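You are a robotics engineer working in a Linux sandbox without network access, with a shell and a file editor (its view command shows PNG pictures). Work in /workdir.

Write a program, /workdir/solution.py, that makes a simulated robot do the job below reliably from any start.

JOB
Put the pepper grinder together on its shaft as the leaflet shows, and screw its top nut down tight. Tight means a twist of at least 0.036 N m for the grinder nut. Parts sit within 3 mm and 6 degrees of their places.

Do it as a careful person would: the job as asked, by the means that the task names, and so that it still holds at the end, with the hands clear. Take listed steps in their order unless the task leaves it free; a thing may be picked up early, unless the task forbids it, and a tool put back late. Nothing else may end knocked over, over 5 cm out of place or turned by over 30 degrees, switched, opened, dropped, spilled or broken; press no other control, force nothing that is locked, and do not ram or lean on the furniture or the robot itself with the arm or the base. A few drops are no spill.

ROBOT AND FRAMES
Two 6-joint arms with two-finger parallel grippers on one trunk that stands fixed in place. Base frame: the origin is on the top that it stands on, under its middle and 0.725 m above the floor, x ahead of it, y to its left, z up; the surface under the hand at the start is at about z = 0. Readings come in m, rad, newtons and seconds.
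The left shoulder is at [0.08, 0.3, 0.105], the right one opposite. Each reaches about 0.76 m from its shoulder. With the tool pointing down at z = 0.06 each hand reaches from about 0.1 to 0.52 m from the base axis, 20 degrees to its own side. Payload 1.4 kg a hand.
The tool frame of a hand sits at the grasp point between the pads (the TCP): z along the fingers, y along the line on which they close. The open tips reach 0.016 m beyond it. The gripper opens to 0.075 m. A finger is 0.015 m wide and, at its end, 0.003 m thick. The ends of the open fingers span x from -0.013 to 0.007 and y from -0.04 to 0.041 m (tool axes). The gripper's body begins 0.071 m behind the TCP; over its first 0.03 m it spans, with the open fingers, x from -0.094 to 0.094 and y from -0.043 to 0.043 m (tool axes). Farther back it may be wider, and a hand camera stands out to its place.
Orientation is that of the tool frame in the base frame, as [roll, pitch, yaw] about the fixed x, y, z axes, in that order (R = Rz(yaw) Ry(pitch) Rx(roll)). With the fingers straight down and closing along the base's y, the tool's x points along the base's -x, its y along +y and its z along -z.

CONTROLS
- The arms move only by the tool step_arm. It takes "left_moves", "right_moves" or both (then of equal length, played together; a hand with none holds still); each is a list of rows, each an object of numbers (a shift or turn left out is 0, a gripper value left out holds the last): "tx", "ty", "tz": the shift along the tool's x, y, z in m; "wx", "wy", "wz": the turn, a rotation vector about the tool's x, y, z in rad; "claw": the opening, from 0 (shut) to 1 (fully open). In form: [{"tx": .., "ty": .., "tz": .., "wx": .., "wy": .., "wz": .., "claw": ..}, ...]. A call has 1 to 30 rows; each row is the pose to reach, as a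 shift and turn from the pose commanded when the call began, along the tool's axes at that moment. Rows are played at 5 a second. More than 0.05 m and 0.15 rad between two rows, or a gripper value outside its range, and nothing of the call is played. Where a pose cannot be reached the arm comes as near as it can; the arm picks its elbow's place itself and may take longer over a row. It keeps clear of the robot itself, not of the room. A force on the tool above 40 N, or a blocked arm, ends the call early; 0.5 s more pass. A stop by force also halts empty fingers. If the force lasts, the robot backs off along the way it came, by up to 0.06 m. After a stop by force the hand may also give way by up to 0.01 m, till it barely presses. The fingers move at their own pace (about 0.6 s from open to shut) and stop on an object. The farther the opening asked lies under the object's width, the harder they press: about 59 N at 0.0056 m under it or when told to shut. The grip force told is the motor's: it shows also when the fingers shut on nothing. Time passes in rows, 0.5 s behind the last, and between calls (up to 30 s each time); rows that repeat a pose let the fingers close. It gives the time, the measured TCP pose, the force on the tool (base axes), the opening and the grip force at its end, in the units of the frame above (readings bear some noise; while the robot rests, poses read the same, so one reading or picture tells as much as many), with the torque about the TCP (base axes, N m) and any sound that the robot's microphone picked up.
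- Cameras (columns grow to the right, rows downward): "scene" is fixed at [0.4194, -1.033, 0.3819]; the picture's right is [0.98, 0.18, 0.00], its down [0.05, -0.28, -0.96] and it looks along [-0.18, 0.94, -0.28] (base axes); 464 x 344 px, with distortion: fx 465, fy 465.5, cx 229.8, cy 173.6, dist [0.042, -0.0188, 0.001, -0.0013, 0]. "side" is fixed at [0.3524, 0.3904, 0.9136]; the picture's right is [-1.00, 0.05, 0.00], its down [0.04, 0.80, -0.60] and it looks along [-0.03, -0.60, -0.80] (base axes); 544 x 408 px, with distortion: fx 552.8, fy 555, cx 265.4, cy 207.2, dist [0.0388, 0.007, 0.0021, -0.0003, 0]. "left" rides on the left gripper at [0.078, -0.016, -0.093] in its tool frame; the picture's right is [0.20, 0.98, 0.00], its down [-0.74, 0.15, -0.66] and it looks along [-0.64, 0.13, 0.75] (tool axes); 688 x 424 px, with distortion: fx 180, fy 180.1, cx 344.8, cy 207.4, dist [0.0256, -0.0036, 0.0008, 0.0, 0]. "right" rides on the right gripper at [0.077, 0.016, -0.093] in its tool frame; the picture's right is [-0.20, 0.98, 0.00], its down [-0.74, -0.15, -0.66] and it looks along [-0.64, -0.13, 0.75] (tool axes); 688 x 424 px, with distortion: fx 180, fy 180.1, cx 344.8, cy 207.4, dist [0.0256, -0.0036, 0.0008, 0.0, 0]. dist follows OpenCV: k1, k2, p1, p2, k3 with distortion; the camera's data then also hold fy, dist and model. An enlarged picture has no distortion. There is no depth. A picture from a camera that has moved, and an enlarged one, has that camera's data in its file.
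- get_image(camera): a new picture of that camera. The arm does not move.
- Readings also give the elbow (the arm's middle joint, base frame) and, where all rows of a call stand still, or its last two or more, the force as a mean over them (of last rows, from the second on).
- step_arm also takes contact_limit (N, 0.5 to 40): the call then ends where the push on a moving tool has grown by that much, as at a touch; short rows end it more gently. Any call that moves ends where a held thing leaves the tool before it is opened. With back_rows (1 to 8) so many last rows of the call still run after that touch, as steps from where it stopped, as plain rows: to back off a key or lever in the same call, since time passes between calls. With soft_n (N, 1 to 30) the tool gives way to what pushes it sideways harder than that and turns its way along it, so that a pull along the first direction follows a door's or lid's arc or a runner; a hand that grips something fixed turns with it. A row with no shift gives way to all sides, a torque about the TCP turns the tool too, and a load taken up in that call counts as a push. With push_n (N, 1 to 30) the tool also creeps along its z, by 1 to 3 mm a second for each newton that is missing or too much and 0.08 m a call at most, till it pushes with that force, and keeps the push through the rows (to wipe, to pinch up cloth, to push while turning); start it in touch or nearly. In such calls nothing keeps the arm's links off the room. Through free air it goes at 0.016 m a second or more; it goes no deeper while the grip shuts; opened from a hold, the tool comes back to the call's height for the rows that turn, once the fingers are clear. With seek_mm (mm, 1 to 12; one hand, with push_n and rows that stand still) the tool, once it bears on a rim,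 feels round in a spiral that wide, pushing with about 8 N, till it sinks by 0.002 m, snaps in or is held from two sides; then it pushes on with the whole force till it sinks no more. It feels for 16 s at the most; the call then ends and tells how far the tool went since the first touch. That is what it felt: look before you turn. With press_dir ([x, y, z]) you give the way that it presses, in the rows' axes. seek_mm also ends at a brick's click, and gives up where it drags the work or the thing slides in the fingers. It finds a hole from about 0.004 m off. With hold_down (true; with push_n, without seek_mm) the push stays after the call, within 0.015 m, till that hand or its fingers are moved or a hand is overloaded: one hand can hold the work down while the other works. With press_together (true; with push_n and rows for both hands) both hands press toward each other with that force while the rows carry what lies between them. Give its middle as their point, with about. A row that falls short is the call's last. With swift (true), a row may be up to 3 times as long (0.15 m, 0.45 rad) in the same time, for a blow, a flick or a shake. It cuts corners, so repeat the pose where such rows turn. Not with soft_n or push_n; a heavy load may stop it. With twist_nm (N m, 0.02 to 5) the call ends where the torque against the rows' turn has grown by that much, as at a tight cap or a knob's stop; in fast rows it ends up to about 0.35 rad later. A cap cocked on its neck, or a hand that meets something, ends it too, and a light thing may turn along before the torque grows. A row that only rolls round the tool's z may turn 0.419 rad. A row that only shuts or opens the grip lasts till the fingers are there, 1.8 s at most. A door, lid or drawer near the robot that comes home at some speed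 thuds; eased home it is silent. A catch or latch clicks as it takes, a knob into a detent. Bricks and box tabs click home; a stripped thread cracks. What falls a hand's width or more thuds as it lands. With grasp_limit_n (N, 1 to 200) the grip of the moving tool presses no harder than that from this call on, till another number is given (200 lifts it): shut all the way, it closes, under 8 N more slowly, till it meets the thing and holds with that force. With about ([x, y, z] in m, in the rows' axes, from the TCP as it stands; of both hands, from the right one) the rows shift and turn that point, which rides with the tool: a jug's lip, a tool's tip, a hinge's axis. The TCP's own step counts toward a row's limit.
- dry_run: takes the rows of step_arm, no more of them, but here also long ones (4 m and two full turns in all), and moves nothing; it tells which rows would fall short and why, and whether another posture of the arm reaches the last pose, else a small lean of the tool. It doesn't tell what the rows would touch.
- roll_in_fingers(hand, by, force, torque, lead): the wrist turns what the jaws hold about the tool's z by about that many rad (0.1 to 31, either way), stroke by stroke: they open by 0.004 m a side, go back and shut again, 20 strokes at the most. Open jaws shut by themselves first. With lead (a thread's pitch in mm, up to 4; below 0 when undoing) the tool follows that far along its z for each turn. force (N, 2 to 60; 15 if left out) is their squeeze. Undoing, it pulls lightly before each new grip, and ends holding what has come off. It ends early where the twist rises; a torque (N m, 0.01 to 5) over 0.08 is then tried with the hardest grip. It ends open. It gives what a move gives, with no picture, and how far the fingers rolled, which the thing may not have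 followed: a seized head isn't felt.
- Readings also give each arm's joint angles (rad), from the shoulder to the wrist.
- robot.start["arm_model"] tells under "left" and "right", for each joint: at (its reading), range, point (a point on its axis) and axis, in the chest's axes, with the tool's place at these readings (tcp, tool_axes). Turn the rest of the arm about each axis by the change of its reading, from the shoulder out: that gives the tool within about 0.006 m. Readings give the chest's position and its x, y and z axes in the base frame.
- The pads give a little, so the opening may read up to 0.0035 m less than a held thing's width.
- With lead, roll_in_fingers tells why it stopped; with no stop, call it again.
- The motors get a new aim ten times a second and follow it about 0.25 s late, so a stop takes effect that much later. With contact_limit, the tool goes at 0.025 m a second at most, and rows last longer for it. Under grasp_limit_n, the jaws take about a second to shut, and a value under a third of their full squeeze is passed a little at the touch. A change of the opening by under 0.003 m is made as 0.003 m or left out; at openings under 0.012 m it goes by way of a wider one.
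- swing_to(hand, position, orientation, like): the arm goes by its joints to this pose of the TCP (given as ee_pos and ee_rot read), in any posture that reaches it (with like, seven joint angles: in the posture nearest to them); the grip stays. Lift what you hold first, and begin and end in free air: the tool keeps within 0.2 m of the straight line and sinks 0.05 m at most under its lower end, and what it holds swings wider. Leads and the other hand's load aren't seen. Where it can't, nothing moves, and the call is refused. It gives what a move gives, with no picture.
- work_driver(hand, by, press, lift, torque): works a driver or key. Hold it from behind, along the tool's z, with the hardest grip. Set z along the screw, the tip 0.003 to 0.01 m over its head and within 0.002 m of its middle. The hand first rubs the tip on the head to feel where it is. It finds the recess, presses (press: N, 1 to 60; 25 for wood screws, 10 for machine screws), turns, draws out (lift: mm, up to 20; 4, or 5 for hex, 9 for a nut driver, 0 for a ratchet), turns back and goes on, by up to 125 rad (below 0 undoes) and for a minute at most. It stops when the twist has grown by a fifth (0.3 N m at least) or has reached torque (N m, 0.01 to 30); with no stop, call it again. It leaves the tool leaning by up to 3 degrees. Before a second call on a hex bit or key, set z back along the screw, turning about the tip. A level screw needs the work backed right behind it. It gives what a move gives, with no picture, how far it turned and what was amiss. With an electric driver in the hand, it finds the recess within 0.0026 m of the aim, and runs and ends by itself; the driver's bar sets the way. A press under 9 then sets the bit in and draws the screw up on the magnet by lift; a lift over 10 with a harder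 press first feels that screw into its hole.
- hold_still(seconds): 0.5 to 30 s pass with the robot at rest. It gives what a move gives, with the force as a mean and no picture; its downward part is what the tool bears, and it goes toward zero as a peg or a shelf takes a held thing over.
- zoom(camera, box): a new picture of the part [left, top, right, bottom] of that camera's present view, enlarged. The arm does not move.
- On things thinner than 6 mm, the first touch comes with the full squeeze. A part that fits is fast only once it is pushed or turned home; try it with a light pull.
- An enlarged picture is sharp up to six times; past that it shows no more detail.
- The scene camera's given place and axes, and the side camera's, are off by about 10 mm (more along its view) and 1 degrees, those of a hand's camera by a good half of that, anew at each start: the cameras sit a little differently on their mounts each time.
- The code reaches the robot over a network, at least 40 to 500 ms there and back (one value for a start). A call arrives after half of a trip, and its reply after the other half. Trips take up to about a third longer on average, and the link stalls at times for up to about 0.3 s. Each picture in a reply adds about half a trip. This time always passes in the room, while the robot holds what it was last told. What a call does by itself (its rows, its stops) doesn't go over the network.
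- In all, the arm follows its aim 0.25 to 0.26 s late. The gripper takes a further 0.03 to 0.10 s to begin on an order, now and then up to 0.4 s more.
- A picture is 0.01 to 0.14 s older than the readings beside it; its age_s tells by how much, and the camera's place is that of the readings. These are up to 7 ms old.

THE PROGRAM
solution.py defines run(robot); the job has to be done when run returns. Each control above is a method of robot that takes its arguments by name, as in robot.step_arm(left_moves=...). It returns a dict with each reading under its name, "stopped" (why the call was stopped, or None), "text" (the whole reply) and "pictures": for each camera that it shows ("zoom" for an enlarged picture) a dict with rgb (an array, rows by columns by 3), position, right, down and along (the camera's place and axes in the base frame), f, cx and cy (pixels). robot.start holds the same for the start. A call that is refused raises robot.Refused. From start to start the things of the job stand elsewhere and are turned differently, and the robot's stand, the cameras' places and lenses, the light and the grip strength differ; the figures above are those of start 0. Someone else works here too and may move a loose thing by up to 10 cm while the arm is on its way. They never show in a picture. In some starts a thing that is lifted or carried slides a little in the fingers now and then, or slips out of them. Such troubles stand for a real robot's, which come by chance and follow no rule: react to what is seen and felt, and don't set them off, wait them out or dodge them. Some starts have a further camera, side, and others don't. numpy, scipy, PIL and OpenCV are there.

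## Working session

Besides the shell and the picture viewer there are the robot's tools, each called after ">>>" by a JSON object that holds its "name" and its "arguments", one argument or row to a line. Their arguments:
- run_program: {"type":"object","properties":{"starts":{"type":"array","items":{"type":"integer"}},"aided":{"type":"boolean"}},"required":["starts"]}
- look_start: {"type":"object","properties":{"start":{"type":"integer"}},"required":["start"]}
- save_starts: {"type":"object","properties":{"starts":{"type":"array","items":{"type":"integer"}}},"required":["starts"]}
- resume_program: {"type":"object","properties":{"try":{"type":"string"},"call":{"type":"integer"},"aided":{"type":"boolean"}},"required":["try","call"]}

Start 0 reads:
clock: 0.0
left_ee_pos: [0.3984, 0.298, 0.131]
left_ee_rot: [-3.138, 0.002, -3.14]
left_force: [0.2, 0.5, -0.1]
left_wrist_torque: [-0.02, 0.03, -0.01]
left_width: 0.0749
left_finger_force: 0.1
left_joint angles: [0.003, 0.435, 0.0, 1.269, 1.436, 1.567, 0.007]
left_elbow: [0.1908, 0.2989, 0.344]
right_ee_pos: [0.3993, -0.2978, 0.1305]
right_ee_rot: [3.138, 0.005, 3.14]
right_force: [-0.2, 0.1, -0.4]
right_wrist_torque: [0.01, 0.01, 0.02]
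right_width: 0.0749
right_finger_force: 0.0
right_joint angles: [0.003, 0.435, 0.0, 1.271, 1.431, 1.567, 0.007]
right_elbow: [0.1911, -0.2989, 0.344]
chest position: [0.0001, -0.0, 0.105]
chest axes: [[1.0, 0.0, 0.0], [0.0, 1.0, 0.0], [0.0, 0.0, 1.0]]
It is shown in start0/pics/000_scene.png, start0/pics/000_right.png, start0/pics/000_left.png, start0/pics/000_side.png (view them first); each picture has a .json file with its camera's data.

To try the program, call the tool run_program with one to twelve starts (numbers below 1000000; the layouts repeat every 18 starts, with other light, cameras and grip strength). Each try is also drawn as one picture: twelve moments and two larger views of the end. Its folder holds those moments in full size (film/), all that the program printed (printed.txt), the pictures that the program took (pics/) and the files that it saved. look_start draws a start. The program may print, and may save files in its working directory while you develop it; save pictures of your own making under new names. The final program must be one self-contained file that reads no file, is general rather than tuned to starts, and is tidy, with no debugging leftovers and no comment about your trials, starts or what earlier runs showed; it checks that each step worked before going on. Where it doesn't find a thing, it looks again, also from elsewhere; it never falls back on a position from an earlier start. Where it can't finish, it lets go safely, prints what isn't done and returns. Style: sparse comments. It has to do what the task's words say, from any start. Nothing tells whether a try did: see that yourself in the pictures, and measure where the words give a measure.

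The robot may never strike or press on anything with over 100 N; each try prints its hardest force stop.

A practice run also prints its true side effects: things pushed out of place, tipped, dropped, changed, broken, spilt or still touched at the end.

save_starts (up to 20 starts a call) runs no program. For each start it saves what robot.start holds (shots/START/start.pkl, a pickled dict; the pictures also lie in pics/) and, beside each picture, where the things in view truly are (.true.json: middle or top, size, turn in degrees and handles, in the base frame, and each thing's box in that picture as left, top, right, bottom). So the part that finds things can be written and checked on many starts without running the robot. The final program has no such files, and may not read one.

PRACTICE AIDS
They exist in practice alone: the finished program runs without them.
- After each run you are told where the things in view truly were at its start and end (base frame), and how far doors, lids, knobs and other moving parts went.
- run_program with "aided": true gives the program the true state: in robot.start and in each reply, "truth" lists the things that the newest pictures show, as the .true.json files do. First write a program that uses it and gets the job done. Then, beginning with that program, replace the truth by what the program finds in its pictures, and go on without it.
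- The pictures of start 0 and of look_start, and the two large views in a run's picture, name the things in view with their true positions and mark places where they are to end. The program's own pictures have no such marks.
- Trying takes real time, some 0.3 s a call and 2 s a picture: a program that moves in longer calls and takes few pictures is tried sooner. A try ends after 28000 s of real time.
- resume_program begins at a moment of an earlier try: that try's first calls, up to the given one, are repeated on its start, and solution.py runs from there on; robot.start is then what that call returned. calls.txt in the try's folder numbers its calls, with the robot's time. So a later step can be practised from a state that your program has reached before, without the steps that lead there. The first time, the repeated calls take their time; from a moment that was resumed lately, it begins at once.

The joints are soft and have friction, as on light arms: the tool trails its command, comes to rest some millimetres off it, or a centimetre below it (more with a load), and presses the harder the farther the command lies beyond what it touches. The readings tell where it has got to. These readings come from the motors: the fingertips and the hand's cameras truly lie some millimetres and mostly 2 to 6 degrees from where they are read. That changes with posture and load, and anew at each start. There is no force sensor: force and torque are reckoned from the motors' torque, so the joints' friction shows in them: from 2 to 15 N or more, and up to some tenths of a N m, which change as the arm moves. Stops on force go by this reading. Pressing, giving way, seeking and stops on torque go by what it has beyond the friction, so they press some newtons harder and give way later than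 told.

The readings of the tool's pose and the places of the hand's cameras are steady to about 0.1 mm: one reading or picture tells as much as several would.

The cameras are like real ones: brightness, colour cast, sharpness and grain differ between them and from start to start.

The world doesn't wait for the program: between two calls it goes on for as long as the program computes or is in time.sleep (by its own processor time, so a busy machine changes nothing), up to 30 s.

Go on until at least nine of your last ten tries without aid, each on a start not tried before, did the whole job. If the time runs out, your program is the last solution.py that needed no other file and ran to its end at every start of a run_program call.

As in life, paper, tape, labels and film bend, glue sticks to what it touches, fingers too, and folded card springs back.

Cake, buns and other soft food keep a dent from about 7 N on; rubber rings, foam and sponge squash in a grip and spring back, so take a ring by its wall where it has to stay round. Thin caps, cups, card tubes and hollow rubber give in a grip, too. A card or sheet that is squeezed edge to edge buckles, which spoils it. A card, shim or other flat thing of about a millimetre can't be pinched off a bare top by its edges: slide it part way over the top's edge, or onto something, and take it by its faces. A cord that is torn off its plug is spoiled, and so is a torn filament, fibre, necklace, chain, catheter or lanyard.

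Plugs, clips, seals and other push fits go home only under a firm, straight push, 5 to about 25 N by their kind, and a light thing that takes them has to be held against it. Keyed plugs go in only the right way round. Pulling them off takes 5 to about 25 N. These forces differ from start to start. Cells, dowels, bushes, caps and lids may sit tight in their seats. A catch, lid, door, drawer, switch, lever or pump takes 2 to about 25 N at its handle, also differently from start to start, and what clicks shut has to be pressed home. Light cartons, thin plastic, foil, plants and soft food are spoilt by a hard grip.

```bash
cd /workdir; ls -laR . | head -60; nproc; free -g; python3 -c "import numpy, scipy, cv2, PIL, sys; print(sys.version, numpy.__version__, scipy.__version__, cv2.__version__, PIL.__version__)"
```

```text
.:
total 16
drwxr-xr-x  4 agent agent 4096 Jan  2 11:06 .
drwxr-xr-x 22 root  root  4096 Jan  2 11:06 ..
drwxr-xr-x  2 agent agent 4096 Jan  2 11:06 pics
drwxr-xr-x  3 agent agent 4096 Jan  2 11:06 start0

./pics:
total 8
drwxr-xr-x 2 agent agent 4096 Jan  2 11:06 .
drwxr-xr-x 4 agent agent 4096 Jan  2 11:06 ..

./start0:
total 12
drwxr-xr-x 3 agent agent 4096 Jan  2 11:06 .
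drwxr-xr-x 4 agent agent 4096 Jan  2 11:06 ..
drwxr-xr-x 2 agent agent 4096 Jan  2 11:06 pics

./start0/pics:
total 1368
drwxr-xr-x 2 agent agent   4096 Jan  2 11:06 .
drwxr-xr-x 3 agent agent   4096 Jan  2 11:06 ..
-rw-r--r-- 1 agent agent    273 Jan  1  1970 000_left.json
-rw-r--r-- 1 agent agent 440824 Jan  1  1970 000_left.png
-rw-r--r-- 1 agent agent    275 Jan  1  1970 000_right.json
-rw-r--r-- 1 agent agent 376286 Jan  1  1970 000_right.png
-rw-r--r-- 1 agent agent    274 Jan  1  1970 000_scene.json
-rw-r--r-- 1 agent agent 231532 Jan  1  1970 000_scene.png
-rw-r--r-- 1 agent agent    273 Jan  1  1970 000_side.json
-rw-r--r-- 1 agent agent 321223 Jan  1  1970 000_side.png
2
               total        used        free      shared  buff/cache   available
Mem:               3           0           3           0           0           3
Swap:              0           0           0
3.13.15 (main, Aug  5 2026, 12:25:43) [GCC 15.3.0] 2.3.5 1.16.1 4.12.0 12.3.0
```

View /workdir/start0/pics/000_scene.png

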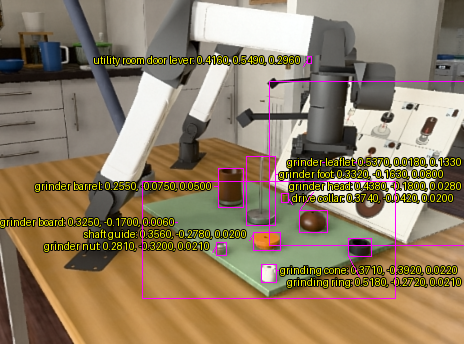

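View /workdir/start0/pics/000_side.png

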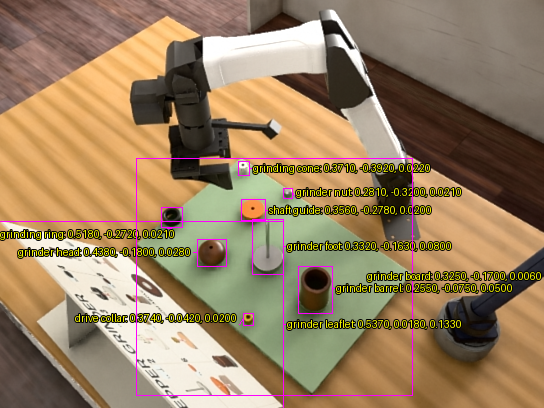

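View /workdir/start0/pics/000_left.png

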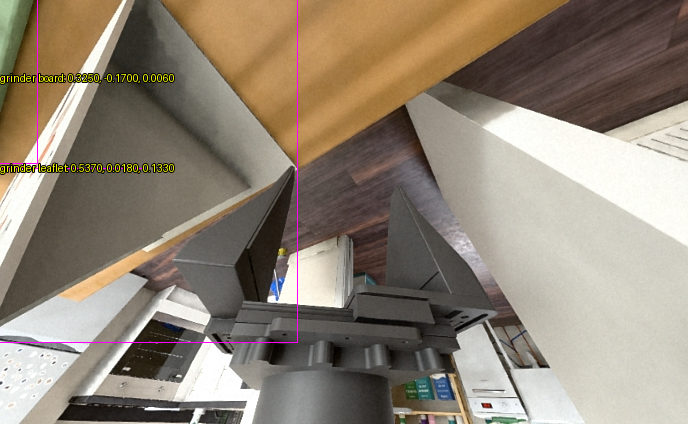

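View /workdir/start0/pics/000_right.png

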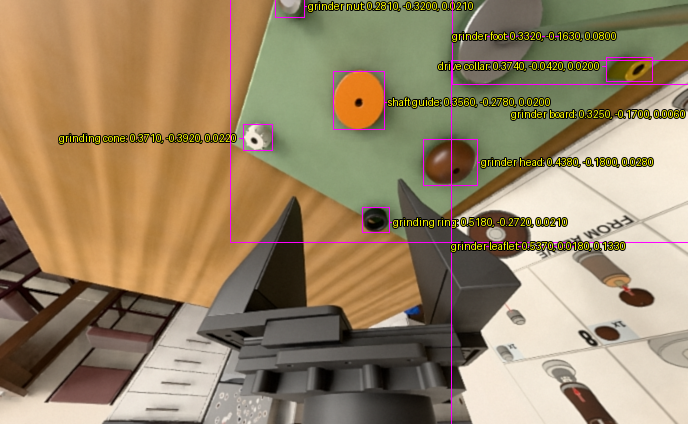

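>>> {"name": "save_starts", "arguments": {
  "starts": [0,1,2,3,4,5,6,7,8,9,10,11,12,13,14,15,16,17]
}}

```text
shots/0: start.pkl, pics/000_scene.true.json, pics/000_right.true.json, pics/000_left.true.json, pics/000_side.true.json
shots/1: start.pkl, pics/000_scene.true.json, pics/000_right.true.json, pics/000_left.true.json, pics/000_side.true.json
shots/2: start.pkl, pics/000_scene.true.json, pics/000_right.true.json, pics/000_left.true.json, pics/000_side.true.json
shots/3: start.pkl, pics/000_scene.true.json, pics/000_right.true.json, pics/000_left.true.json, pics/000_side.true.json
shots/4: start.pkl, pics/000_scene.true.json, pics/000_right.true.json, pics/000_left.true.json, pics/000_side.true.json
shots/5: start.pkl, pics/000_scene.true.json, pics/000_right.true.json, pics/000_left.true.json, pics/000_side.true.json
shots/6: start.pkl, pics/000_scene.true.json, pics/000_right.true.json, pics/000_left.true.json, pics/000_side.true.json
shots/7: start.pkl, pics/000_scene.true.json, pics/000_right.true.json, pics/000_left.true.json, pics/000_side.true.json
shots/8: start.pkl, pics/000_scene.true.json, pics/000_right.true.json, pics/000_left.true.json, pics/000_side.true.json
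shots/9: start.pkl, pics/000_scene.true.json, pics/000_right.true.json, pics/000_left.true.json, pics/000_side.true.json
shots/10: start.pkl, pics/000_scene.true.json, pics/000_right.true.json, pics/000_left.true.json, pics/000_side.true.json
shots/11: start.pkl, pics/000_scene.true.json, pics/000_right.true.json, pics/000_left.true.json, pics/000_side.true.json
shots/12: start.pkl, pics/000_scene.true.json, pics/000_right.true.json, pics/000_left.true.json, pics/000_side.true.json
shots/13: start.pkl, pics/000_scene.true.json, pics/000_right.true.json, pics/000_left.true.json, pics/000_side.true.json
shots/14: start.pkl, pics/000_scene.true.json, pics/000_right.true.json, pics/000_left.true.json, pics/000_side.true.json
shots/15: start.pkl, pics/000_scene.true.json, pics/000_right.true.json, pics/000_left.true.json, pics/000_side.true.json
shots/16: start.pkl, pics/000_scene.true.json, pics/000_right.true.json, pics/000_left.true.json, pics/000_side.true.json
shots/17: start.pkl, pics/000_scene.true.json, pics/000_right.true.json, pics/000_left.true.json, pics/000_side.true.json
```

```bash
cd /workdir; cat start0/pics/*.json; ls -R shots | head -40
```

```text
{"position": [0.3201, 0.2808, 0.2238], "right": [-0.2042, 0.9789, -0.0043], "down": [0.738, 0.1568, 0.6563], "along": [0.6432, 0.1309, -0.7544], "f": 180.0, "cx": 344.8, "cy": 207.4, "fy": 180.1, "dist": [0.0256, -0.0036, 0.0008, 0.0, 0], "model": "radial", "age_s": 0.114}{"position": [0.3217, -0.2822, 0.2236], "right": [0.2055, 0.9786, 0.0026], "down": [0.7359, -0.1562, 0.6589], "along": [0.6452, -0.1335, -0.7523], "f": 180.0, "cx": 344.8, "cy": 207.4, "fy": 180.1, "dist": [0.0256, -0.0036, 0.0008, 0.0, 0], "model": "radial", "age_s": 0.126}{"position": [0.4194, -1.033, 0.3819], "right": [0.9831, 0.1828, 0.0],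 "down": [0.0516, -0.2774, -0.9594], "along": [-0.1754, 0.9432, -0.2822], "f": 465.0, "cx": 229.8, "cy": 173.6, "fy": 465.5, "dist": [0.042, -0.0188, 0.001, -0.0013, 0], "model": "radial", "age_s": 0.128}{"position": [0.3524, 0.3904, 0.9136], "right": [-0.9986, 0.0535, 0.0], "down": [0.0426, 0.7959, -0.604], "along": [-0.0323, -0.6031, -0.797], "f": 552.8, "cx": 265.4, "cy": 207.2, "fy": 555.0, "dist": [0.0388, 0.007, 0.0021, -0.0003, 0], "model": "radial", "age_s": 0.111}shots:
0
1
10
11
12
13
14
15
16
17
2
3
4
5
6
7
8
9

shots/0:
pics
start.pkl

shots/0/pics:
000_left.json
000_left.png
000_left.true.json
000_right.json
000_right.png
000_right.true.json
000_scene.json
000_scene.png
000_scene.true.json
000_side.json
000_side.png
000_side.true.json

shots/1:
pics
```

```bash
cd /workdir; cat shots/0/pics/000_scene.true.json; echo; python3 -c "
import pickle
s=pickle.load(open('shots/0/start.pkl','rb'))
for k,v in s.items():
    if k=='pictures':
        for c,p in v.items(): print(c,{a:(b if a!='rgb' else b.shape) for a,b in p.items()})
    else: print(k,':',v)
"
```

```text
{"time_s": 0.0, "things": [{"name": "grinding cone", "centre": [0.371, -0.392, 0.022], "size": [0.024, 0.024, 0.019], "yaw": 109.0, "tilt": 0, "foot_top_z": [0.012, 0.031], "box": [261, 264, 276, 282]}, {"name": "grinding ring", "centre": [0.518, -0.272, 0.021], "size": [0.038, 0.038, 0.017], "yaw": 83.0, "tilt": 0, "foot_top_z": [0.012, 0.029], "box": [348, 238, 371, 256]}, {"name": "grinder barrel", "centre": [0.255, -0.075, 0.05], "size": [0.052, 0.052, 0.075], "yaw": 110.0, "tilt": 0, "foot_top_z": [0.012, 0.087], "box": [218, 168, 243, 207]}, {"name": "shaft guide", "centre": [0.356, -0.278, 0.02], "size": [0.048, 0.048, 0.016], "yaw": -123.0, "tilt": 0, "foot_top_z": [0.012, 0.028], "box": [253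, 232, 280, 250]}, {"name": "drive collar", "centre": [0.374, -0.042, 0.02], "size": [0.016, 0.016, 0.016], "yaw": -102.0, "tilt": 0, "foot_top_z": [0.012, 0.028], "box": [281, 193, 288, 202]}, {"name": "grinder head", "centre": [0.438, -0.18, 0.028], "size": [0.052, 0.052, 0.031], "yaw": -60.0, "tilt": 0, "foot_top_z": [0.012, 0.043], "box": [299, 210, 327, 232]}, {"name": "grinder nut", "centre": [0.281, -0.32, 0.021], "size": [0.018, 0.018, 0.017], "yaw": -179.0, "tilt": 0, "foot_top_z": [0.012, 0.029], "box": [216, 242, 226, 255]}, {"name": "grinder foot", "centre": [0.332, -0.163, 0.08], "size": [0.058, 0.058, 0.136], "yaw": -45.0, "tilt": 0, "foot_top_z": [0.012, 0.148], "box": [246, 156, 275, 225]}, {"name": "grinder board", "centre": [0.325, -0.17, 0.006], "size": [0.44, 0.3, 0.012], "yaw": -45.0, "tilt": 0, "foot_top_z": [0.0, 0.012], "box": [142, 181, 395, 298]}, {"name": "utility room door lever", "centre": [0.416, 0.549, 0.296], "handles": [[0.38, 0.625, 0.297]], "moves": "turns", "axis": [-0.73, 0.68, 0.0], "pivot": [0.375, 0.534, 0.295], "now": -0.0, "shut_open": [0.0, 40.0], "box": [307, 56, 311, 63]}, {"name": "grinder leaflet", "centre": [0.537, 0.018, 0.133], "size": [0.42, 0.193, 0.265], "yaw": -47.0, "tilt": 0, "foot_top_z": [0.0, 0.265], "box": [269, 81, 466, 245]}]}
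stopped : None
text : clock: 0.0
left_ee_pos: [0.3984, 0.298, 0.131]
left_ee_rot: [-3.138, 0.002, -3.14]
left_force: [0.2, 0.5, -0.1]
left_wrist_torque: [-0.02, 0.03, -0.01]
left_width: 0.0749
left_finger_force: 0.1
left_joint angles: [0.003, 0.435, 0.0, 1.269, 1.436, 1.567, 0.007]
left_elbow: [0.1908, 0.2989, 0.344]
right_ee_pos: [0.3993, -0.2978, 0.1305]
right_ee_rot: [3.138, 0.005, 3.14]
right_force: [-0.2, 0.1, -0.4]
right_wrist_torque: [0.01, 0.01, 0.02]
right_width: 0.0749
right_finger_force: 0.0
right_joint angles: [0.003, 0.435, 0.0, 1.271, 1.431, 1.567, 0.007]
right_elbow: [0.1911, -0.2989, 0.344]
chest position: [0.0001, -0.0, 0.105]
chest axes: [[1.0, 0.0, 0.0], [0.0, 1.0, 0.0], [0.0, 0.0, 1.0]]
clock : 0.0
left_ee_pos : [0.3984, 0.298, 0.131]
left_ee_rot : [-3.138, 0.002, -3.14]
left_force : [0.2, 0.5, -0.1]
left_wrist_torque : [-0.02, 0.03, -0.01]
left_width : 0.0749
left_finger_force : 0.1
left_joint angles : [0.003, 0.435, 0.0, 1.269, 1.436, 1.567, 0.007]
left_elbow : [0.1908, 0.2989, 0.344]
right_ee_pos : [0.3993, -0.2978, 0.1305]
right_ee_rot : [3.138, 0.005, 3.14]
right_force : [-0.2, 0.1, -0.4]
right_wrist_torque : [0.01, 0.01, 0.02]
right_width : 0.0749
right_finger_force : 0.0
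right_joint angles : [0.003, 0.435, 0.0, 1.271, 1.431, 1.567, 0.007]
right_elbow : [0.1911, -0.2989, 0.344]
chest position : [0.0001, -0.0, 0.105]
chest axes : [[1.0, 0.0, 0.0], [0.0, 1.0, 0.0], [0.0, 0.0, 1.0]]
scene {'position': array([ 0.4194, -1.033 ,  0.3819]), 'right': array([0.9831, 0.1828, 0.    ]), 'down': array([ 0.0516, -0.2774, -0.9594]), 'along': array([-0.1754,  0.9432, -0.2822]), 'f': 465.0, 'cx': 229.8, 'cy': 173.6, 'fy': 465.5, 'dist': array([ 0.042 , -0.0188,  0.001 , -0.0013,  0.    ]), 'model': 'radial', 'age_s': 0.128, 'rgb': (344, 464, 3)}
right {'position': array([ 0.3217, -0.2822,  0.2236]), 'right': array([0.2055, 0.9786, 0.0026]), 'down': array([ 0.7359, -0.1562,  0.6589]), 'along': array([ 0.6452, -0.1335, -0.7523]), 'f': 180.0, 'cx': 344.8, 'cy': 207.4, 'fy': 180.1, 'dist': array([ 0.0256, -0.0036,  0.0008,  0.    ,  0.    ]), 'model': 'radial', 'age_s': 0.126, 'rgb': (424, 688, 3)}
left {'position': array([0.3201, 0.2808, 0.2238]), 'right': array([-0.2042,  0.9789, -0.0043]), 'down': array([0.738 , 0.1568, 0.6563]), 'along': array([ 0.6432,  0.1309, -0.7544]), 'f': 180.0, 'cx': 344.8, 'cy': 207.4, 'fy': 180.1, 'dist': array([ 0.0256, -0.0036,  0.0008,  0.    ,  0.    ]), 'model': 'radial', 'age_s': 0.114, 'rgb': (424, 688, 3)}
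side {'position': array([0.3524, 0.3904, 0.9136]), 'right': array([-0.9986,  0.0535,  0.    ]), 'down': array([ 0.0426,  0.7959, -0.604 ]), 'along': array([-0.0323, -0.6031, -0.797 ]), 'f': 552.8, 'cx': 265.4, 'cy': 207.2, 'fy': 555.0, 'dist': array([ 0.0388,  0.007 ,  0.0021, -0.0003,  0.    ]), 'model': 'radial', 'age_s': 0.111, 'rgb': (408, 544, 3)}
arm_model : {'left': {'at': [0.00384, 0.43494, 0.0, 1.26903, 1.43588, 1.56748, 0.00611], 'range': [[-2.58309, 3.01942], [-1.53589, 2.05949], [0.0, 0.0], [0.03491, 3.05433], [-1.53589, 1.53589], [0.03491, 3.10669], [-2.05949, 2.05949]], 'point': [[0.06, 0.3, -0.0409], [0.08, 0.2999, 0.0], [0.08, 0.2999, 0.0], [0.1913, 0.2995, 0.2394], [0.4421, 0.2985, 0.2664], [0.4817, 0.2984, 0.1924], [0.4422, 0.2984, 0.1571]], 'axis': [[0.0, 0.0, -1.0], [0.0039, 1.0, 0.0], [0.0, 0.0, 0.0], [0.0039, 1.0, 0.0], [0.0039, 1.0, 0.0], [1.0, -0.0039, 0.0017], [-0.0017, 0.0033, 1.0]], 'slides': [False, False, False, False, False, False, False], 'tcp': [0.3985, 0.2979, 0.026], 'tool_axes': [[-1.0, -0.0023, -0.0016], [-0.0022, 1.0, -0.0033], [0.0017, -0.0033, -1.0]]}, 'right': {'at': [0.00436, 0.43546, 0.0, 1.27008, 1.43169, 1.56818, 0.00611], 'range': [[-2.58309, 3.01942], [-1.53589, 2.05949], [0.0, 0.0], [0.03491, 3.05433], [-1.53589, 1.53589], [0.03491, 3.10669], [-2.05949, 2.05949]], 'point': [[0.06, -0.3, -0.0409], [0.08, -0.2999, 0.0], [0.08, -0.2999, 0.0], [0.1913, -0.2994, 0.2394], [0.4422, -0.2983, 0.266], [0.482, -0.2982, 0.1921], [0.4427, -0.2983, 0.1567]], 'axis': [[0.0, 0.0, 1.0], [-0.0043, 1.0, 0.0], [0.0, 0.0, 0.0], [-0.0043, 1.0, 0.0], [-0.0043, 1.0, 0.0], [-1.0, -0.0043, -0.0044], [0.0044, 0.0027, -1.0]], 'slides': [False, False, False, False, False, False, False], 'tcp': [0.3992, -0.2978, 0.0255], 'tool_axes': [[-1.0, 0.0018, -0.0044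], [0.0018, 1.0, 0.0027], [0.0044, 0.0027, -1.0]]}}
```

```bash
cd /workdir; mkdir -p dev; cat > dev/overview.py <<'E'
import pickle, json, glob, numpy as np, cv2
from PIL import Image
for cam in ['scene','side','left','right']:
    ims=[]
    for i in range(18):
        s=pickle.load(open(f'shots/{i}/start.pkl','rb'))
        if cam in s['pictures']:
            im=s['pictures'][cam]['rgb'].copy()
        else: im=np.zeros((344,464,3),np.uint8)
        w=520; h=int(w*0.75) if cam in('scene','side') else 320
        im=cv2.resize(im,(w,h),interpolation=cv2.INTER_AREA)
        cv2.putText(im,str(i),(5,25),0,0.9,(255,0,0),2)
        ims.append(im)
    for k in range(2):
        g=np.vstack([np.hstack(ims[k*9+r*3:k*9+r*3+3]) for r in range(3)])
        Image.fromarray(g).save(f'dev/ov_{cam}_{k}.png')
for i in range(18):
    s=pickle.load(open(f'shots/{i}/start.pkl','rb'))
    th={}
    for f in glob.glob(f'shots/{i}/pics/*.true.json'):
        for t in json.load(open(f))['things']: th[t['name']]=t
    print('start',i,{c:(p['rgb'].shape,round(p['f'])) for c,p in s['pictures'].items()}, s['left_ee_pos'], s['right_ee_pos'], s['chest position'], s['pictures']['scene']['position'])
    for n,t in sorted(th.items()):
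        print('   ',n,t.get('centre'),t.get('size'),t.get('yaw'),t.get('tilt'),t.get('foot_top_z'))
E
python3 dev/overview.py
```

```text
start 0 {'scene': ((344, 464, 3), 465), 'right': ((424, 688, 3), 180), 'left': ((424, 688, 3), 180), 'side': ((408, 544, 3), 553)} [0.3984, 0.298, 0.131] [0.3993, -0.2978, 0.1305] [0.0001, -0.0, 0.105] [ 0.4194 -1.033   0.3819]
    drive collar [0.374, -0.042, 0.02] [0.016, 0.016, 0.016] -102.0 0 [0.012, 0.028]
    grinder barrel [0.255, -0.075, 0.05] [0.052, 0.052, 0.075] 110.0 0 [0.012, 0.087]
    grinder board [0.325, -0.17, 0.006] [0.44, 0.3, 0.012] -45.0 0 [0.0, 0.012]
    grinder foot [0.332, -0.163, 0.08] [0.058, 0.058, 0.136] -45.0 0 [0.012, 0.148]
    grinder head [0.438, -0.18, 0.028] [0.052, 0.052, 0.031] -60.0 0 [0.012, 0.043]
    grinder leaflet [0.537, 0.018, 0.133] [0.42, 0.193, 0.265] -47.0 0 [0.0, 0.265]
    grinder nut [0.281, -0.32, 0.021] [0.018, 0.018, 0.017] -179.0 0 [0.012, 0.029]
    grinding cone [0.371, -0.392, 0.022] [0.024, 0.024, 0.019] 109.0 0 [0.012, 0.031]
    grinding ring [0.518, -0.272, 0.021] [0.038, 0.038, 0.017] 83.0 0 [0.012, 0.029]
    shaft guide [0.356, -0.278, 0.02] [0.048, 0.048, 0.016] -123.0 0 [0.012, 0.028]
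    utility room door lever [0.416, 0.549, 0.296] None None None None
start 1 {'scene': ((344, 464, 3), 376), 'right': ((424, 688, 3), 180), 'left': ((424, 688, 3), 180), 'side': ((408, 544, 3), 553)} [0.3786, 0.4084, 0.1325] [0.3994, -0.2981, 0.1305] [0.0001, -0.0, 0.1049] [-0.4764  0.2656  0.4824]
    drive collar [0.259, 0.13, 0.02] [0.016, 0.016, 0.016] -75.0 0 [0.012, 0.028]
    grinder barrel [0.395, -0.004, 0.05] [0.052, 0.052, 0.075] 24.0 0 [0.012, 0.087]
    grinder board [0.325, -0.099, 0.006] [0.44, 0.3, 0.012] -45.0 0 [0.0, 0.012]
    grinder foot [0.332, -0.092, 0.08] [0.058, 0.058, 0.136] -45.0 0 [0.012, 0.148]
    grinder head [0.448, -0.164, 0.028] [0.052, 0.052, 0.031] 117.0 0 [0.012, 0.043]
    grinder leaflet [0.511, 0.106, 0.133] [0.42, 0.193, 0.265] -47.0 0 [0.0, 0.265]
    grinder nut [0.139, -0.016, 0.021] [0.018, 0.018, 0.017] 45.0 0 [0.012, 0.029]
    grinding cone [0.28, -0.141, 0.022] [0.024, 0.024, 0.019] -104.0 0 [0.012, 0.031]
    grinding ring [0.412, -0.223, 0.021] [0.038, 0.038, 0.017] -30.0 0 [0.012, 0.029]
    shaft guide [0.286, -0.259, 0.02] [0.048, 0.048, 0.016] 68.0 0 [0.012, 0.028]
    utility room door lever [0.416, 0.62, 0.296] None None None None
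start 2 {'scene': ((344, 464, 3), 465), 'right': ((424, 688, 3), 180), 'left': ((424, 688, 3), 180), 'side': ((408, 544, 3), 553)} [0.3976, 0.2983, 0.1309] [0.3994, -0.2977, 0.1304] [-0.0002, 0.0, 0.1051] [-0.4684  0.3066  0.321 ]
    drive collar [0.221, -0.076, 0.02] [0.016, 0.016, 0.016] -131.0 0 [0.012, 0.028]
    grinder barrel [0.183, 0.03, 0.05] [0.052, 0.052, 0.075] -124.0 0 [0.012, 0.087]
    grinder board [0.29, -0.134, 0.006] [0.44, 0.3, 0.012] -45.0 0 [0.0, 0.012]
    grinder foot [0.297, -0.127, 0.08] [0.058, 0.058, 0.136] -45.0 0 [0.012, 0.148]
    grinder head [0.385, -0.103, 0.028] [0.052, 0.052, 0.031] -176.0 0 [0.012, 0.043]
    grinder leaflet [0.511, 0.039, 0.133] [0.42, 0.193, 0.265] -48.0 0 [0.0, 0.265]
    grinder nut [0.293, -0.364, 0.009] [0.018, 0.018, 0.017] -93.0 0 [0.0, 0.017]
    grinding cone [0.233, -0.217, 0.022] [0.024, 0.024, 0.019] 108.0 0 [0.012, 0.031]
    grinding ring [0.492, -0.173, 0.021] [0.038, 0.038, 0.017] -78.0 0 [0.012, 0.029]
    shaft guide [0.418, -0.377, 0.008] [0.048, 0.048, 0.016] -71.0 0 [0.0, 0.016]
start 3 {'scene': ((344, 464, 3), 451), 'right': ((424, 688, 3), 180), 'left': ((424, 688, 3), 180), 'side': ((408, 544, 3), 553)} [0.3064, 0.2984, 0.1344] [0.3998, -0.2978, 0.1299] [0.0001, -0.0002, 0.105] [-0.3726  0.3635  0.5118]
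    drive collar [0.287, 0.058, 0.02] [0.016, 0.016, 0.016] -133.0 0 [0.012, 0.028]
    grinder barrel [0.248, 0.207, 0.025] [0.052, 0.052, 0.075] 20.0 90 [-0.012, 0.062]
    grinder board [0.325, -0.099, 0.006] [0.44, 0.3, 0.012] -45.0 0 [0.0, 0.012]
    grinder foot [0.332, -0.092, 0.08] [0.058, 0.058, 0.136] -45.0 0 [0.012, 0.148]
    grinder head [0.376, 0.025, 0.028] [0.052, 0.052, 0.031] 76.0 0 [0.012, 0.043]
    grinder leaflet [0.558, 0.081, 0.133] [0.42, 0.193, 0.265] -46.0 0 [0.0, 0.265]
    grinder nut [0.1, -0.04, 0.021] [0.018, 0.018, 0.017] 90.0 0 [0.012, 0.029]
    grinding cone [0.268, -0.189, 0.022] [0.024, 0.024, 0.019] 29.0 0 [0.012, 0.031]
    grinding ring [0.544, -0.166, 0.021] [0.038, 0.038, 0.017] 96.0 0 [0.012, 0.029]
    shaft guide [0.338, -0.256, 0.02] [0.048, 0.048, 0.016] -156.0 0 [0.012, 0.028]
    utility room door lever [0.416, 0.62, 0.296] None None None None
start 4 {'scene': ((344, 464, 3), 378), 'right': ((424, 688, 3), 180), 'left': ((424, 688, 3), 180), 'side': ((408, 544, 3), 553)} [0.3998, 0.2976, 0.1146] [0.3988, -0.2979, 0.1308] [0.0002, 0.0001, 0.105] [ 1.1414 -0.3667  0.4062]
    drive collar [0.429, -0.059, 0.02] [0.016, 0.016, 0.016] -79.0 0 [0.012, 0.028]
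    grinder barrel [0.221, -0.025, 0.05] [0.052, 0.052, 0.075] -172.0 0 [0.012, 0.087]
    grinder board [0.361, -0.134, 0.006] [0.44, 0.3, 0.012] -45.0 0 [0.0, 0.012]
    grinder foot [0.368, -0.127, 0.08] [0.058, 0.058, 0.136] -45.0 0 [0.012, 0.148]
    grinder head [0.33, -0.049, 0.028] [0.052, 0.052, 0.031] 18.0 0 [0.012, 0.043]
    grinder leaflet [0.565, 0.048, 0.133] [0.42, 0.193, 0.265] -46.0 0 [0.0, 0.265]
    grinder nut [0.336, -0.175, 0.021] [0.018, 0.018, 0.017] -136.0 0 [0.012, 0.029]
    grinding cone [0.409, -0.371, 0.022] [0.024, 0.024, 0.019] -13.0 0 [0.012, 0.031]
    grinding ring [0.505, -0.165, 0.021] [0.038, 0.038, 0.017] -121.0 0 [0.012, 0.029]
    shaft guide [0.361, -0.302, 0.02] [0.048, 0.048, 0.016] -5.0 0 [0.012, 0.028]
start 5 {'scene': ((344, 464, 3), 465), 'right': ((424, 688, 3), 180), 'left': ((424, 688, 3), 180), 'side': ((408, 544, 3), 553)} [0.3968, 0.298, 0.1319] [0.3982, -0.2979, 0.1311] [0.0001, 0.0, 0.1051] [-0.842   0.1798  0.4473]
    drive collar [0.251, -0.131, 0.02] [0.016, 0.016, 0.016] -169.0 0 [0.012, 0.028]
    grinder barrel [0.325, -0.004, 0.05] [0.052, 0.052, 0.075] 27.0 0 [0.012, 0.087]
    grinder board [0.361, -0.205, 0.006] [0.44, 0.3, 0.012] -45.0 0 [0.0, 0.012]
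    grinder foot [0.368, -0.198, 0.08] [0.058, 0.058, 0.136] -45.0 0 [0.012, 0.148]
    grinder head [0.378, -0.066, 0.028] [0.052, 0.052, 0.031] -8.0 0 [0.012, 0.043]
    grinder leaflet [0.562, -0.004, 0.133] [0.42, 0.193, 0.265] -45.0 0 [0.0, 0.265]
    grinder nut [0.289, -0.265, 0.021] [0.018, 0.018, 0.017] 160.0 0 [0.012, 0.029]
    grinding cone [0.416, -0.368, 0.022] [0.024, 0.024, 0.019] -98.0 0 [0.012, 0.031]
    grinding ring [0.576, -0.216, 0.021] [0.038, 0.038, 0.017] 165.0 0 [0.012, 0.029]
    shaft guide [0.325, -0.339, 0.02] [0.048, 0.048, 0.016] -69.0 0 [0.012, 0.028]
start 6 {'scene': ((344, 464, 3), 465), 'right': ((424, 688, 3), 180), 'left': ((424, 688, 3), 180), 'side': ((408, 544, 3), 530)} [0.3879, 0.2197, 0.134] [0.3992, -0.2971, 0.1232] [0.0, 0.0001, 0.1052] [-0.2897 -0.2929  0.366 ]
    drive collar [0.275, 0.22, 0.008] [0.016, 0.016, 0.016] -141.0 0 [0.0, 0.016]
    grinder barrel [0.341, 0.114, 0.05] [0.052, 0.052, 0.075] -85.0 0 [0.012, 0.087]
    grinder board [0.45, 0.06, 0.006] [0.44, 0.3, 0.012] 0.0 0 [0.0, 0.012]
    grinder foot [0.45, 0.07, 0.08] [0.058, 0.058, 0.136] 0.0 0 [0.012, 0.148]
    grinder head [0.507, 0.158, 0.028] [0.052, 0.052, 0.031] 67.0 0 [0.012, 0.043]
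    grinder leaflet [0.449, 0.349, 0.133] [0.42, 0.193, 0.265] -1.0 0 [0.0, 0.265]
    grinder nut [0.416, -0.104, 0.009] [0.018, 0.018, 0.017] -99.0 0 [0.0, 0.017]
    grinding cone [0.378, -0.051, 0.022] [0.024, 0.024, 0.019] 26.0 0 [0.012, 0.031]
    grinding ring [0.651, 0.079, 0.021] [0.038, 0.038, 0.017] 167.0 0 [0.012, 0.029]
    shaft guide [0.501, -0.084, 0.02] [0.048, 0.048, 0.016] -88.0 0 [0.012, 0.028]
start 7 {'scene': ((344, 464, 3), 371), 'right': ((424, 688, 3), 180), 'left': ((424, 688, 3), 180), 'side': ((408, 544, 3), 547)} [0.3992, 0.2985, 0.1311] [0.3988, -0.2975, 0.1307] [-0.0001, 0.0001, 0.1052] [-0.455   0.1466  0.3797]
    drive collar [0.412, 0.017, 0.02] [0.016, 0.016, 0.016] -31.0 0 [0.012, 0.028]
    grinder barrel [0.457, -0.078, 0.05] [0.052, 0.052, 0.075] 86.0 0 [0.012, 0.087]
    grinder board [0.396, -0.17, 0.006] [0.44, 0.3, 0.012] -45.0 0 [0.0, 0.012]
    grinder foot [0.403, -0.163, 0.08] [0.058, 0.058, 0.136] -45.0 0 [0.012, 0.148]
    grinder head [0.313, -0.078, 0.028] [0.052, 0.052, 0.031] 156.0 0 [0.012, 0.043]
    grinder leaflet [0.541, 0.068, 0.133] [0.42, 0.193, 0.265] -44.0 0 [0.0, 0.265]
    grinder nut [0.499, -0.408, 0.009] [0.018, 0.018, 0.017] -95.0 0 [0.0, 0.017]
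    grinding cone [0.279, -0.202, 0.022] [0.024, 0.024, 0.019] -124.0 0 [0.012, 0.031]
    grinding ring [0.5, -0.153, 0.021] [0.038, 0.038, 0.017] 28.0 0 [0.012, 0.029]
    shaft guide [0.394, -0.316, 0.02] [0.048, 0.048, 0.016] 13.0 0 [0.012, 0.028]
start 8 {'scene': ((344, 464, 3), 465), 'right': ((424, 688, 3), 180), 'left': ((424, 688, 3), 180), 'side': ((408, 544, 3), 553)} [0.3973, 0.2985, 0.1328] [0.397, -0.2979, 0.1312] [0.0001, 0.0, 0.1049] [-0.521   0.2385  0.3385]
    drive collar [0.379, 0.02, 0.008] [0.016, 0.016, 0.016] -47.0 90 [-0.002, 0.018]
    grinder barrel [0.229, -0.014, 0.05] [0.052, 0.052, 0.075] 17.0 0 [0.012, 0.087]
    grinder board [0.29, -0.134, 0.006] [0.44, 0.3, 0.012] -45.0 0 [0.0, 0.012]
    grinder foot [0.297, -0.127, 0.08] [0.058, 0.058, 0.136] -45.0 0 [0.012, 0.148]
    grinder head [0.497, -0.179, 0.028] [0.052, 0.052, 0.031] -1.0 0 [0.012, 0.043]
    grinder leaflet [0.492, 0.068, 0.133] [0.42, 0.193, 0.265] -47.0 0 [0.0, 0.265]
    grinder nut [0.278, -0.349, 0.009] [0.018, 0.018, 0.017] 21.0 0 [0.0, 0.017]
    grinding cone [0.161, -0.145, 0.022] [0.024, 0.024, 0.019] -63.0 0 [0.012, 0.031]
    grinding ring [0.344, -0.228, 0.021] [0.038, 0.038, 0.017] 166.0 0 [0.012, 0.029]
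    shaft guide [0.217, -0.197, 0.02] [0.048, 0.048, 0.016] 57.0 0 [0.012, 0.028]
start 9 {'scene': ((344, 464, 3), 465), 'right': ((424, 688, 3), 180), 'left': ((424, 688, 3), 180), 'side': ((408, 544, 3), 520)} [0.3989, 0.2978, 0.1326] [0.1582, -0.5401, 0.1318] [0.0001, -0.0, 0.1051] [ 0.3101 -1.388   0.7015]
    drive collar [0.405, -0.008, 0.008] [0.016, 0.016, 0.016] 136.0 90 [-0.004, 0.019]
    grinder barrel [0.314, -0.107, 0.05] [0.052, 0.052, 0.075] 83.0 0 [0.012, 0.087]
    grinder board [0.396, -0.24, 0.006] [0.44, 0.3, 0.012] -45.0 0 [0.0, 0.012]
    grinder foot [0.403, -0.233, 0.08] [0.058, 0.058, 0.136] -45.0 0 [0.012, 0.148]
    grinder head [0.477, -0.19, 0.028] [0.052, 0.052, 0.031] -57.0 0 [0.012, 0.043]
    grinder leaflet [0.597, -0.039, 0.133] [0.42, 0.193, 0.265] -45.0 0 [0.0, 0.265]
    grinder nut [0.385, -0.51, 0.009] [0.018, 0.018, 0.017] 133.0 90 [-0.004, 0.022]
    grinding cone [0.359, -0.432, 0.01] [0.024, 0.024, 0.019] -29.0 0 [0.0, 0.019]
    grinding ring [0.506, -0.304, 0.021] [0.038, 0.038, 0.017] 121.0 0 [0.012, 0.029]
    shaft guide [0.508, -0.42, 0.02] [0.048, 0.048, 0.016] 13.0 0 [0.012, 0.028]
    utility room door lever [0.487, 0.479, 0.296] None None None None
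start 10 {'scene': ((344, 464, 3), 436), 'right': ((424, 688, 3), 180), 'left': ((424, 688, 3), 180), 'side': ((408, 544, 3), 553)} [0.3987, 0.2977, 0.1316] [0.3988, -0.2982, 0.1309] [-0.0, -0.0, 0.1049] [-0.1888  0.5633  0.3712]
    drive collar [0.349, -0.017, 0.02] [0.016, 0.016, 0.016] 139.0 0 [0.012, 0.028]
    grinder barrel [0.332, -0.182, 0.05] [0.052, 0.052, 0.075] -10.0 0 [0.012, 0.087]
    grinder board [0.396, -0.24, 0.006] [0.44, 0.3, 0.012] -45.0 0 [0.0, 0.012]
    grinder foot [0.403, -0.233, 0.08] [0.058, 0.058, 0.136] -45.0 0 [0.012, 0.148]
    grinder head [0.585, -0.228, 0.028] [0.052, 0.052, 0.031] 150.0 0 [0.012, 0.043]
    grinder leaflet [0.589, -0.029, 0.133] [0.42, 0.193, 0.265] -45.0 0 [0.0, 0.265]
    grinder nut [0.165, -0.175, 0.021] [0.018, 0.018, 0.017] 65.0 0 [0.012, 0.029]
    grinding cone [0.336, -0.298, 0.022] [0.024, 0.024, 0.019] 163.0 0 [0.012, 0.031]
    grinding ring [0.473, -0.2, 0.021] [0.038, 0.038, 0.017] -115.0 0 [0.012, 0.029]
    shaft guide [0.429, -0.374, 0.02] [0.048, 0.048, 0.016] 138.0 0 [0.012, 0.028]
    utility room door lever [0.487, 0.479, 0.296] None None None None
start 11 {'scene': ((344, 464, 3), 461), 'right': ((424, 688, 3), 180), 'left': ((424, 688, 3), 180), 'side': ((408, 544, 3), 553)} [0.3981, 0.298, 0.1344] [0.399, -0.2977, 0.1302] [-0.0002, -0.0001, 0.105] [-0.2455  0.6051  0.331 ]
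    drive collar [0.431, -0.061, 0.02] [0.016, 0.016, 0.016] -97.0 0 [0.012, 0.028]
    grinder barrel [0.431, 0.088, 0.05] [0.052, 0.052, 0.075] 115.0 0 [0.012, 0.087]
    grinder board [0.31, -0.05, 0.006] [0.44, 0.3, 0.012] -90.0 0 [0.0, 0.012]
    grinder foot [0.32, -0.05, 0.08] [0.058, 0.058, 0.136] -90.0 0 [0.012, 0.148]
    grinder head [0.296, 0.026, 0.028] [0.052, 0.052, 0.031] -14.0 0 [0.012, 0.043]
    grinder leaflet [0.591, -0.012, 0.133] [0.42, 0.193, 0.265] -93.0 0 [0.0, 0.265]
    grinder nut [0.24, 0.031, 0.021] [0.018, 0.018, 0.017] -51.0 0 [0.012, 0.029]
    grinding cone [0.229, -0.028, 0.022] [0.024, 0.024, 0.019] 169.0 0 [0.012, 0.031]
    grinding ring [0.393, -0.249, 0.021] [0.038, 0.038, 0.017] 42.0 0 [0.012, 0.029]
    shaft guide [0.263, -0.319, 0.008] [0.048, 0.048, 0.016] 142.0 0 [0.0, 0.016]
start 12 {'scene': ((344, 464, 3), 391), 'right': ((424, 688, 3), 180), 'left': ((424, 688, 3), 180), 'side': ((408, 544, 3), 553)} [0.398, 0.2975, 0.1256] [0.3997, -0.2979, 0.1301] [-0.0001, 0.0001, 0.1048] [-0.4747  0.0231  0.523 ]
    drive collar [0.406, -0.204, 0.02] [0.016, 0.016, 0.016] -85.0 0 [0.012, 0.028]
    grinder barrel [0.306, 0.076, 0.05] [0.052, 0.052, 0.075] -116.0 0 [0.012, 0.087]
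    grinder board [0.361, -0.134, 0.006] [0.44, 0.3, 0.012] -45.0 0 [0.0, 0.012]
    grinder foot [0.368, -0.127, 0.08] [0.058, 0.058, 0.136] -45.0 0 [0.012, 0.148]
    grinder head [0.437, -0.081, 0.028] [0.052, 0.052, 0.031] -168.0 0 [0.012, 0.043]
    grinder leaflet [0.587, 0.033, 0.133] [0.42, 0.193, 0.265] -42.0 0 [0.0, 0.265]
    grinder nut [0.232, -0.198, 0.021] [0.018, 0.018, 0.017] -46.0 0 [0.012, 0.029]
    grinding cone [0.472, -0.352, 0.015] [0.024, 0.024, 0.019] -46.0 39 [-0.001, 0.031]
    grinding ring [0.509, -0.249, 0.021] [0.038, 0.038, 0.017] -157.0 0 [0.012, 0.029]
    shaft guide [0.298, -0.221, 0.02] [0.048, 0.048, 0.016] -68.0 0 [0.012, 0.028]
    utility room door lever [0.451, 0.585, 0.296] None None None None
start 13 {'scene': ((344, 464, 3), 465), 'right': ((424, 688, 3), 180), 'left': ((424, 688, 3), 180), 'side': ((408, 544, 3), 550)} [0.3888, 0.2193, 0.1342] [0.3969, -0.2983, 0.1349] [0.0001, 0.0, 0.1049] [-0.5569 -0.3927  0.6082]
    drive collar [0.338, 0.07, 0.02] [0.016, 0.016, 0.016] 36.0 0 [0.012, 0.028]
    grinder barrel [0.407, 0.148, 0.05] [0.052, 0.052, 0.075] -142.0 0 [0.012, 0.087]
    grinder board [0.45, 0.06, 0.006] [0.44, 0.3, 0.012] 0.0 0 [0.0, 0.012]
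    grinder foot [0.45, 0.07, 0.08] [0.058, 0.058, 0.136] 0.0 0 [0.012, 0.148]
    grinder head [0.633, 0.189, 0.028] [0.052, 0.052, 0.031] -112.0 0 [0.012, 0.043]
    grinder leaflet [0.487, 0.346, 0.133] [0.42, 0.193, 0.265] -1.0 0 [0.0, 0.265]
    grinder nut [0.411, -0.118, 0.009] [0.018, 0.018, 0.017] -132.0 180 [0.0, 0.017]
    grinding cone [0.278, -0.021, 0.022] [0.024, 0.024, 0.019] 29.0 0 [0.012, 0.031]
    grinding ring [0.551, 0.035, 0.021] [0.038, 0.038, 0.017] -104.0 0 [0.012, 0.029]
    shaft guide [0.537, -0.102, 0.015] [0.048, 0.048, 0.016] -146.0 25 [-0.006, 0.037]
start 14 {'scene': ((344, 464, 3), 456), 'right': ((424, 688, 3), 180), 'left': ((424, 688, 3), 180), 'side': ((408, 544, 3), 553)} [0.2382, 0.4627, 0.1334] [0.3974, -0.2981, 0.1339] [-0.0001, 0.0, 0.105] [ 1.0639 -0.3459  0.5026]
    drive collar [0.244, 0.226, 0.008] [0.016, 0.016, 0.016] 0.0 90 [-0.002, 0.018]
    grinder barrel [0.177, 0.155, 0.05] [0.052, 0.052, 0.075] -76.0 0 [0.012, 0.087]
    grinder board [0.35, 0.06, 0.006] [0.44, 0.3, 0.012] 0.0 0 [0.0, 0.012]
    grinder foot [0.35, 0.07, 0.08] [0.058, 0.058, 0.136] 0.0 0 [0.012, 0.148]
    grinder head [0.268, 0.059, 0.028] [0.052, 0.052, 0.031] -17.0 0 [0.012, 0.043]
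    grinder leaflet [0.354, 0.343, 0.133] [0.42, 0.193, 0.265] -2.0 0 [0.0, 0.265]
    grinder nut [0.598, -0.056, 0.009] [0.018, 0.018, 0.017] -101.0 180 [0.0, 0.017]
    grinding cone [0.219, -0.019, 0.022] [0.024, 0.024, 0.019] 98.0 0 [0.012, 0.031]
    grinding ring [0.425, 0.183, 0.021] [0.038, 0.038, 0.017] -5.0 0 [0.012, 0.029]
    shaft guide [0.363, -0.031, 0.02] [0.048, 0.048, 0.016] 50.0 0 [0.012, 0.028]
    utility room door lever [-0.094, 0.633, 0.296] None None None None
start 15 {'scene': ((344, 464, 3), 465), 'right': ((424, 688, 3), 180), 'left': ((424, 688, 3), 180), 'side': ((408, 544, 3), 553)} [0.3979, 0.2976, 0.1352] [0.3973, -0.2979, 0.1299] [0.0002, -0.0002, 0.1051] [-0.4693  0.7484  0.5594]
    drive collar [0.351, 0.01, 0.02] [0.016, 0.016, 0.016] -93.0 0 [0.012, 0.028]
    grinder barrel [0.309, -0.111, 0.05] [0.052, 0.052, 0.075] 174.0 0 [0.012, 0.087]
    grinder board [0.361, -0.205, 0.006] [0.44, 0.3, 0.012] -45.0 0 [0.0, 0.012]
    grinder foot [0.368, -0.198, 0.08] [0.058, 0.058, 0.136] -45.0 0 [0.012, 0.148]
    grinder head [0.527, -0.243, 0.028] [0.052, 0.052, 0.031] 133.0 0 [0.012, 0.043]
    grinder leaflet [0.562, -0.004, 0.133] [0.42, 0.193, 0.265] -45.0 0 [0.0, 0.265]
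    grinder nut [0.215, -0.126, 0.021] [0.018, 0.018, 0.017] -175.0 0 [0.012, 0.029]
    grinding cone [0.324, -0.344, 0.022] [0.024, 0.024, 0.019] -151.0 0 [0.012, 0.031]
    grinding ring [0.59, -0.21, 0.017] [0.038, 0.038, 0.017] -44.0 30 [0.0, 0.034]
    shaft guide [0.349, -0.401, 0.02] [0.048, 0.048, 0.016] -45.0 0 [0.012, 0.028]
    utility room door lever [0.451, 0.514, 0.296] None None None None
start 16 {'scene': ((344, 464, 3), 374), 'right': ((424, 688, 3), 180), 'left': ((424, 688, 3), 180), 'side': ((408, 544, 3), 553)} [0.3995, 0.2982, 0.118] [0.3974, -0.298, 0.131] [-0.0001, 0.0002, 0.1049] [-0.4526 -0.0741  0.532 ]
    drive collar [0.515, -0.26, 0.02] [0.016, 0.016, 0.016] 87.0 0 [0.012, 0.028]
    grinder barrel [0.263, 0.01, 0.026] [0.052, 0.052, 0.075] -140.0 90 [-0.005, 0.057]
    grinder board [0.431, -0.205, 0.006] [0.44, 0.3, 0.012] -45.0 0 [0.0, 0.012]
    grinder foot [0.438, -0.198, 0.08] [0.058, 0.058, 0.136] -45.0 0 [0.012, 0.148]
    grinder head [0.59, -0.224, 0.028] [0.052, 0.052, 0.031] 59.0 0 [0.012, 0.043]
    grinder leaflet [0.669, -0.058, 0.133] [0.42, 0.193, 0.265] -45.0 0 [0.0, 0.265]
    grinder nut [0.276, -0.181, 0.021] [0.018, 0.018, 0.017] 5.0 0 [0.012, 0.029]
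    grinding cone [0.466, -0.366, 0.022] [0.024, 0.024, 0.019] -105.0 0 [0.012, 0.031]
    grinding ring [0.518, -0.33, 0.021] [0.038, 0.038, 0.017] 57.0 0 [0.012, 0.029]
    shaft guide [0.332, -0.272, 0.02] [0.048, 0.048, 0.016] 99.0 0 [0.012, 0.028]
start 17 {'scene': ((344, 464, 3), 440), 'right': ((424, 688, 3), 180), 'left': ((424, 688, 3), 180), 'side': ((408, 544, 3), 553)} [0.389, 0.2189, 0.1331] [0.397, -0.2977, 0.132] [-0.0001, 0.0001, 0.1051] [-0.3571 -0.2903  0.4212]
    drive collar [0.292, 0.107, 0.02] [0.016, 0.016, 0.016] 18.0 0 [0.012, 0.028]
    grinder barrel [0.246, 0.051, 0.05] [0.052, 0.052, 0.075] 75.0 0 [0.012, 0.087]
    grinder board [0.35, 0.06, 0.006] [0.44, 0.3, 0.012] 0.0 0 [0.0, 0.012]
    grinder foot [0.35, 0.07, 0.08] [0.058, 0.058, 0.136] 0.0 0 [0.012, 0.148]
    grinder head [0.521, 0.183, 0.028] [0.052, 0.052, 0.031] -28.0 0 [0.012, 0.043]
    grinder leaflet [0.415, 0.353, 0.133] [0.42, 0.193, 0.265] -1.0 0 [0.0, 0.265]
    grinder nut [0.375, -0.023, 0.021] [0.018, 0.018, 0.017] -126.0 0 [0.012, 0.029]
    grinding cone [0.3, -0.106, 0.01] [0.024, 0.024, 0.019] 139.0 0 [0.0, 0.019]
    grinding ring [0.27, 0.157, 0.021] [0.038, 0.038, 0.017] 17.0 0 [0.012, 0.029]
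    shaft guide [0.48, -0.08, 0.02] [0.048, 0.048, 0.016] -140.0 0 [0.012, 0.028]
```

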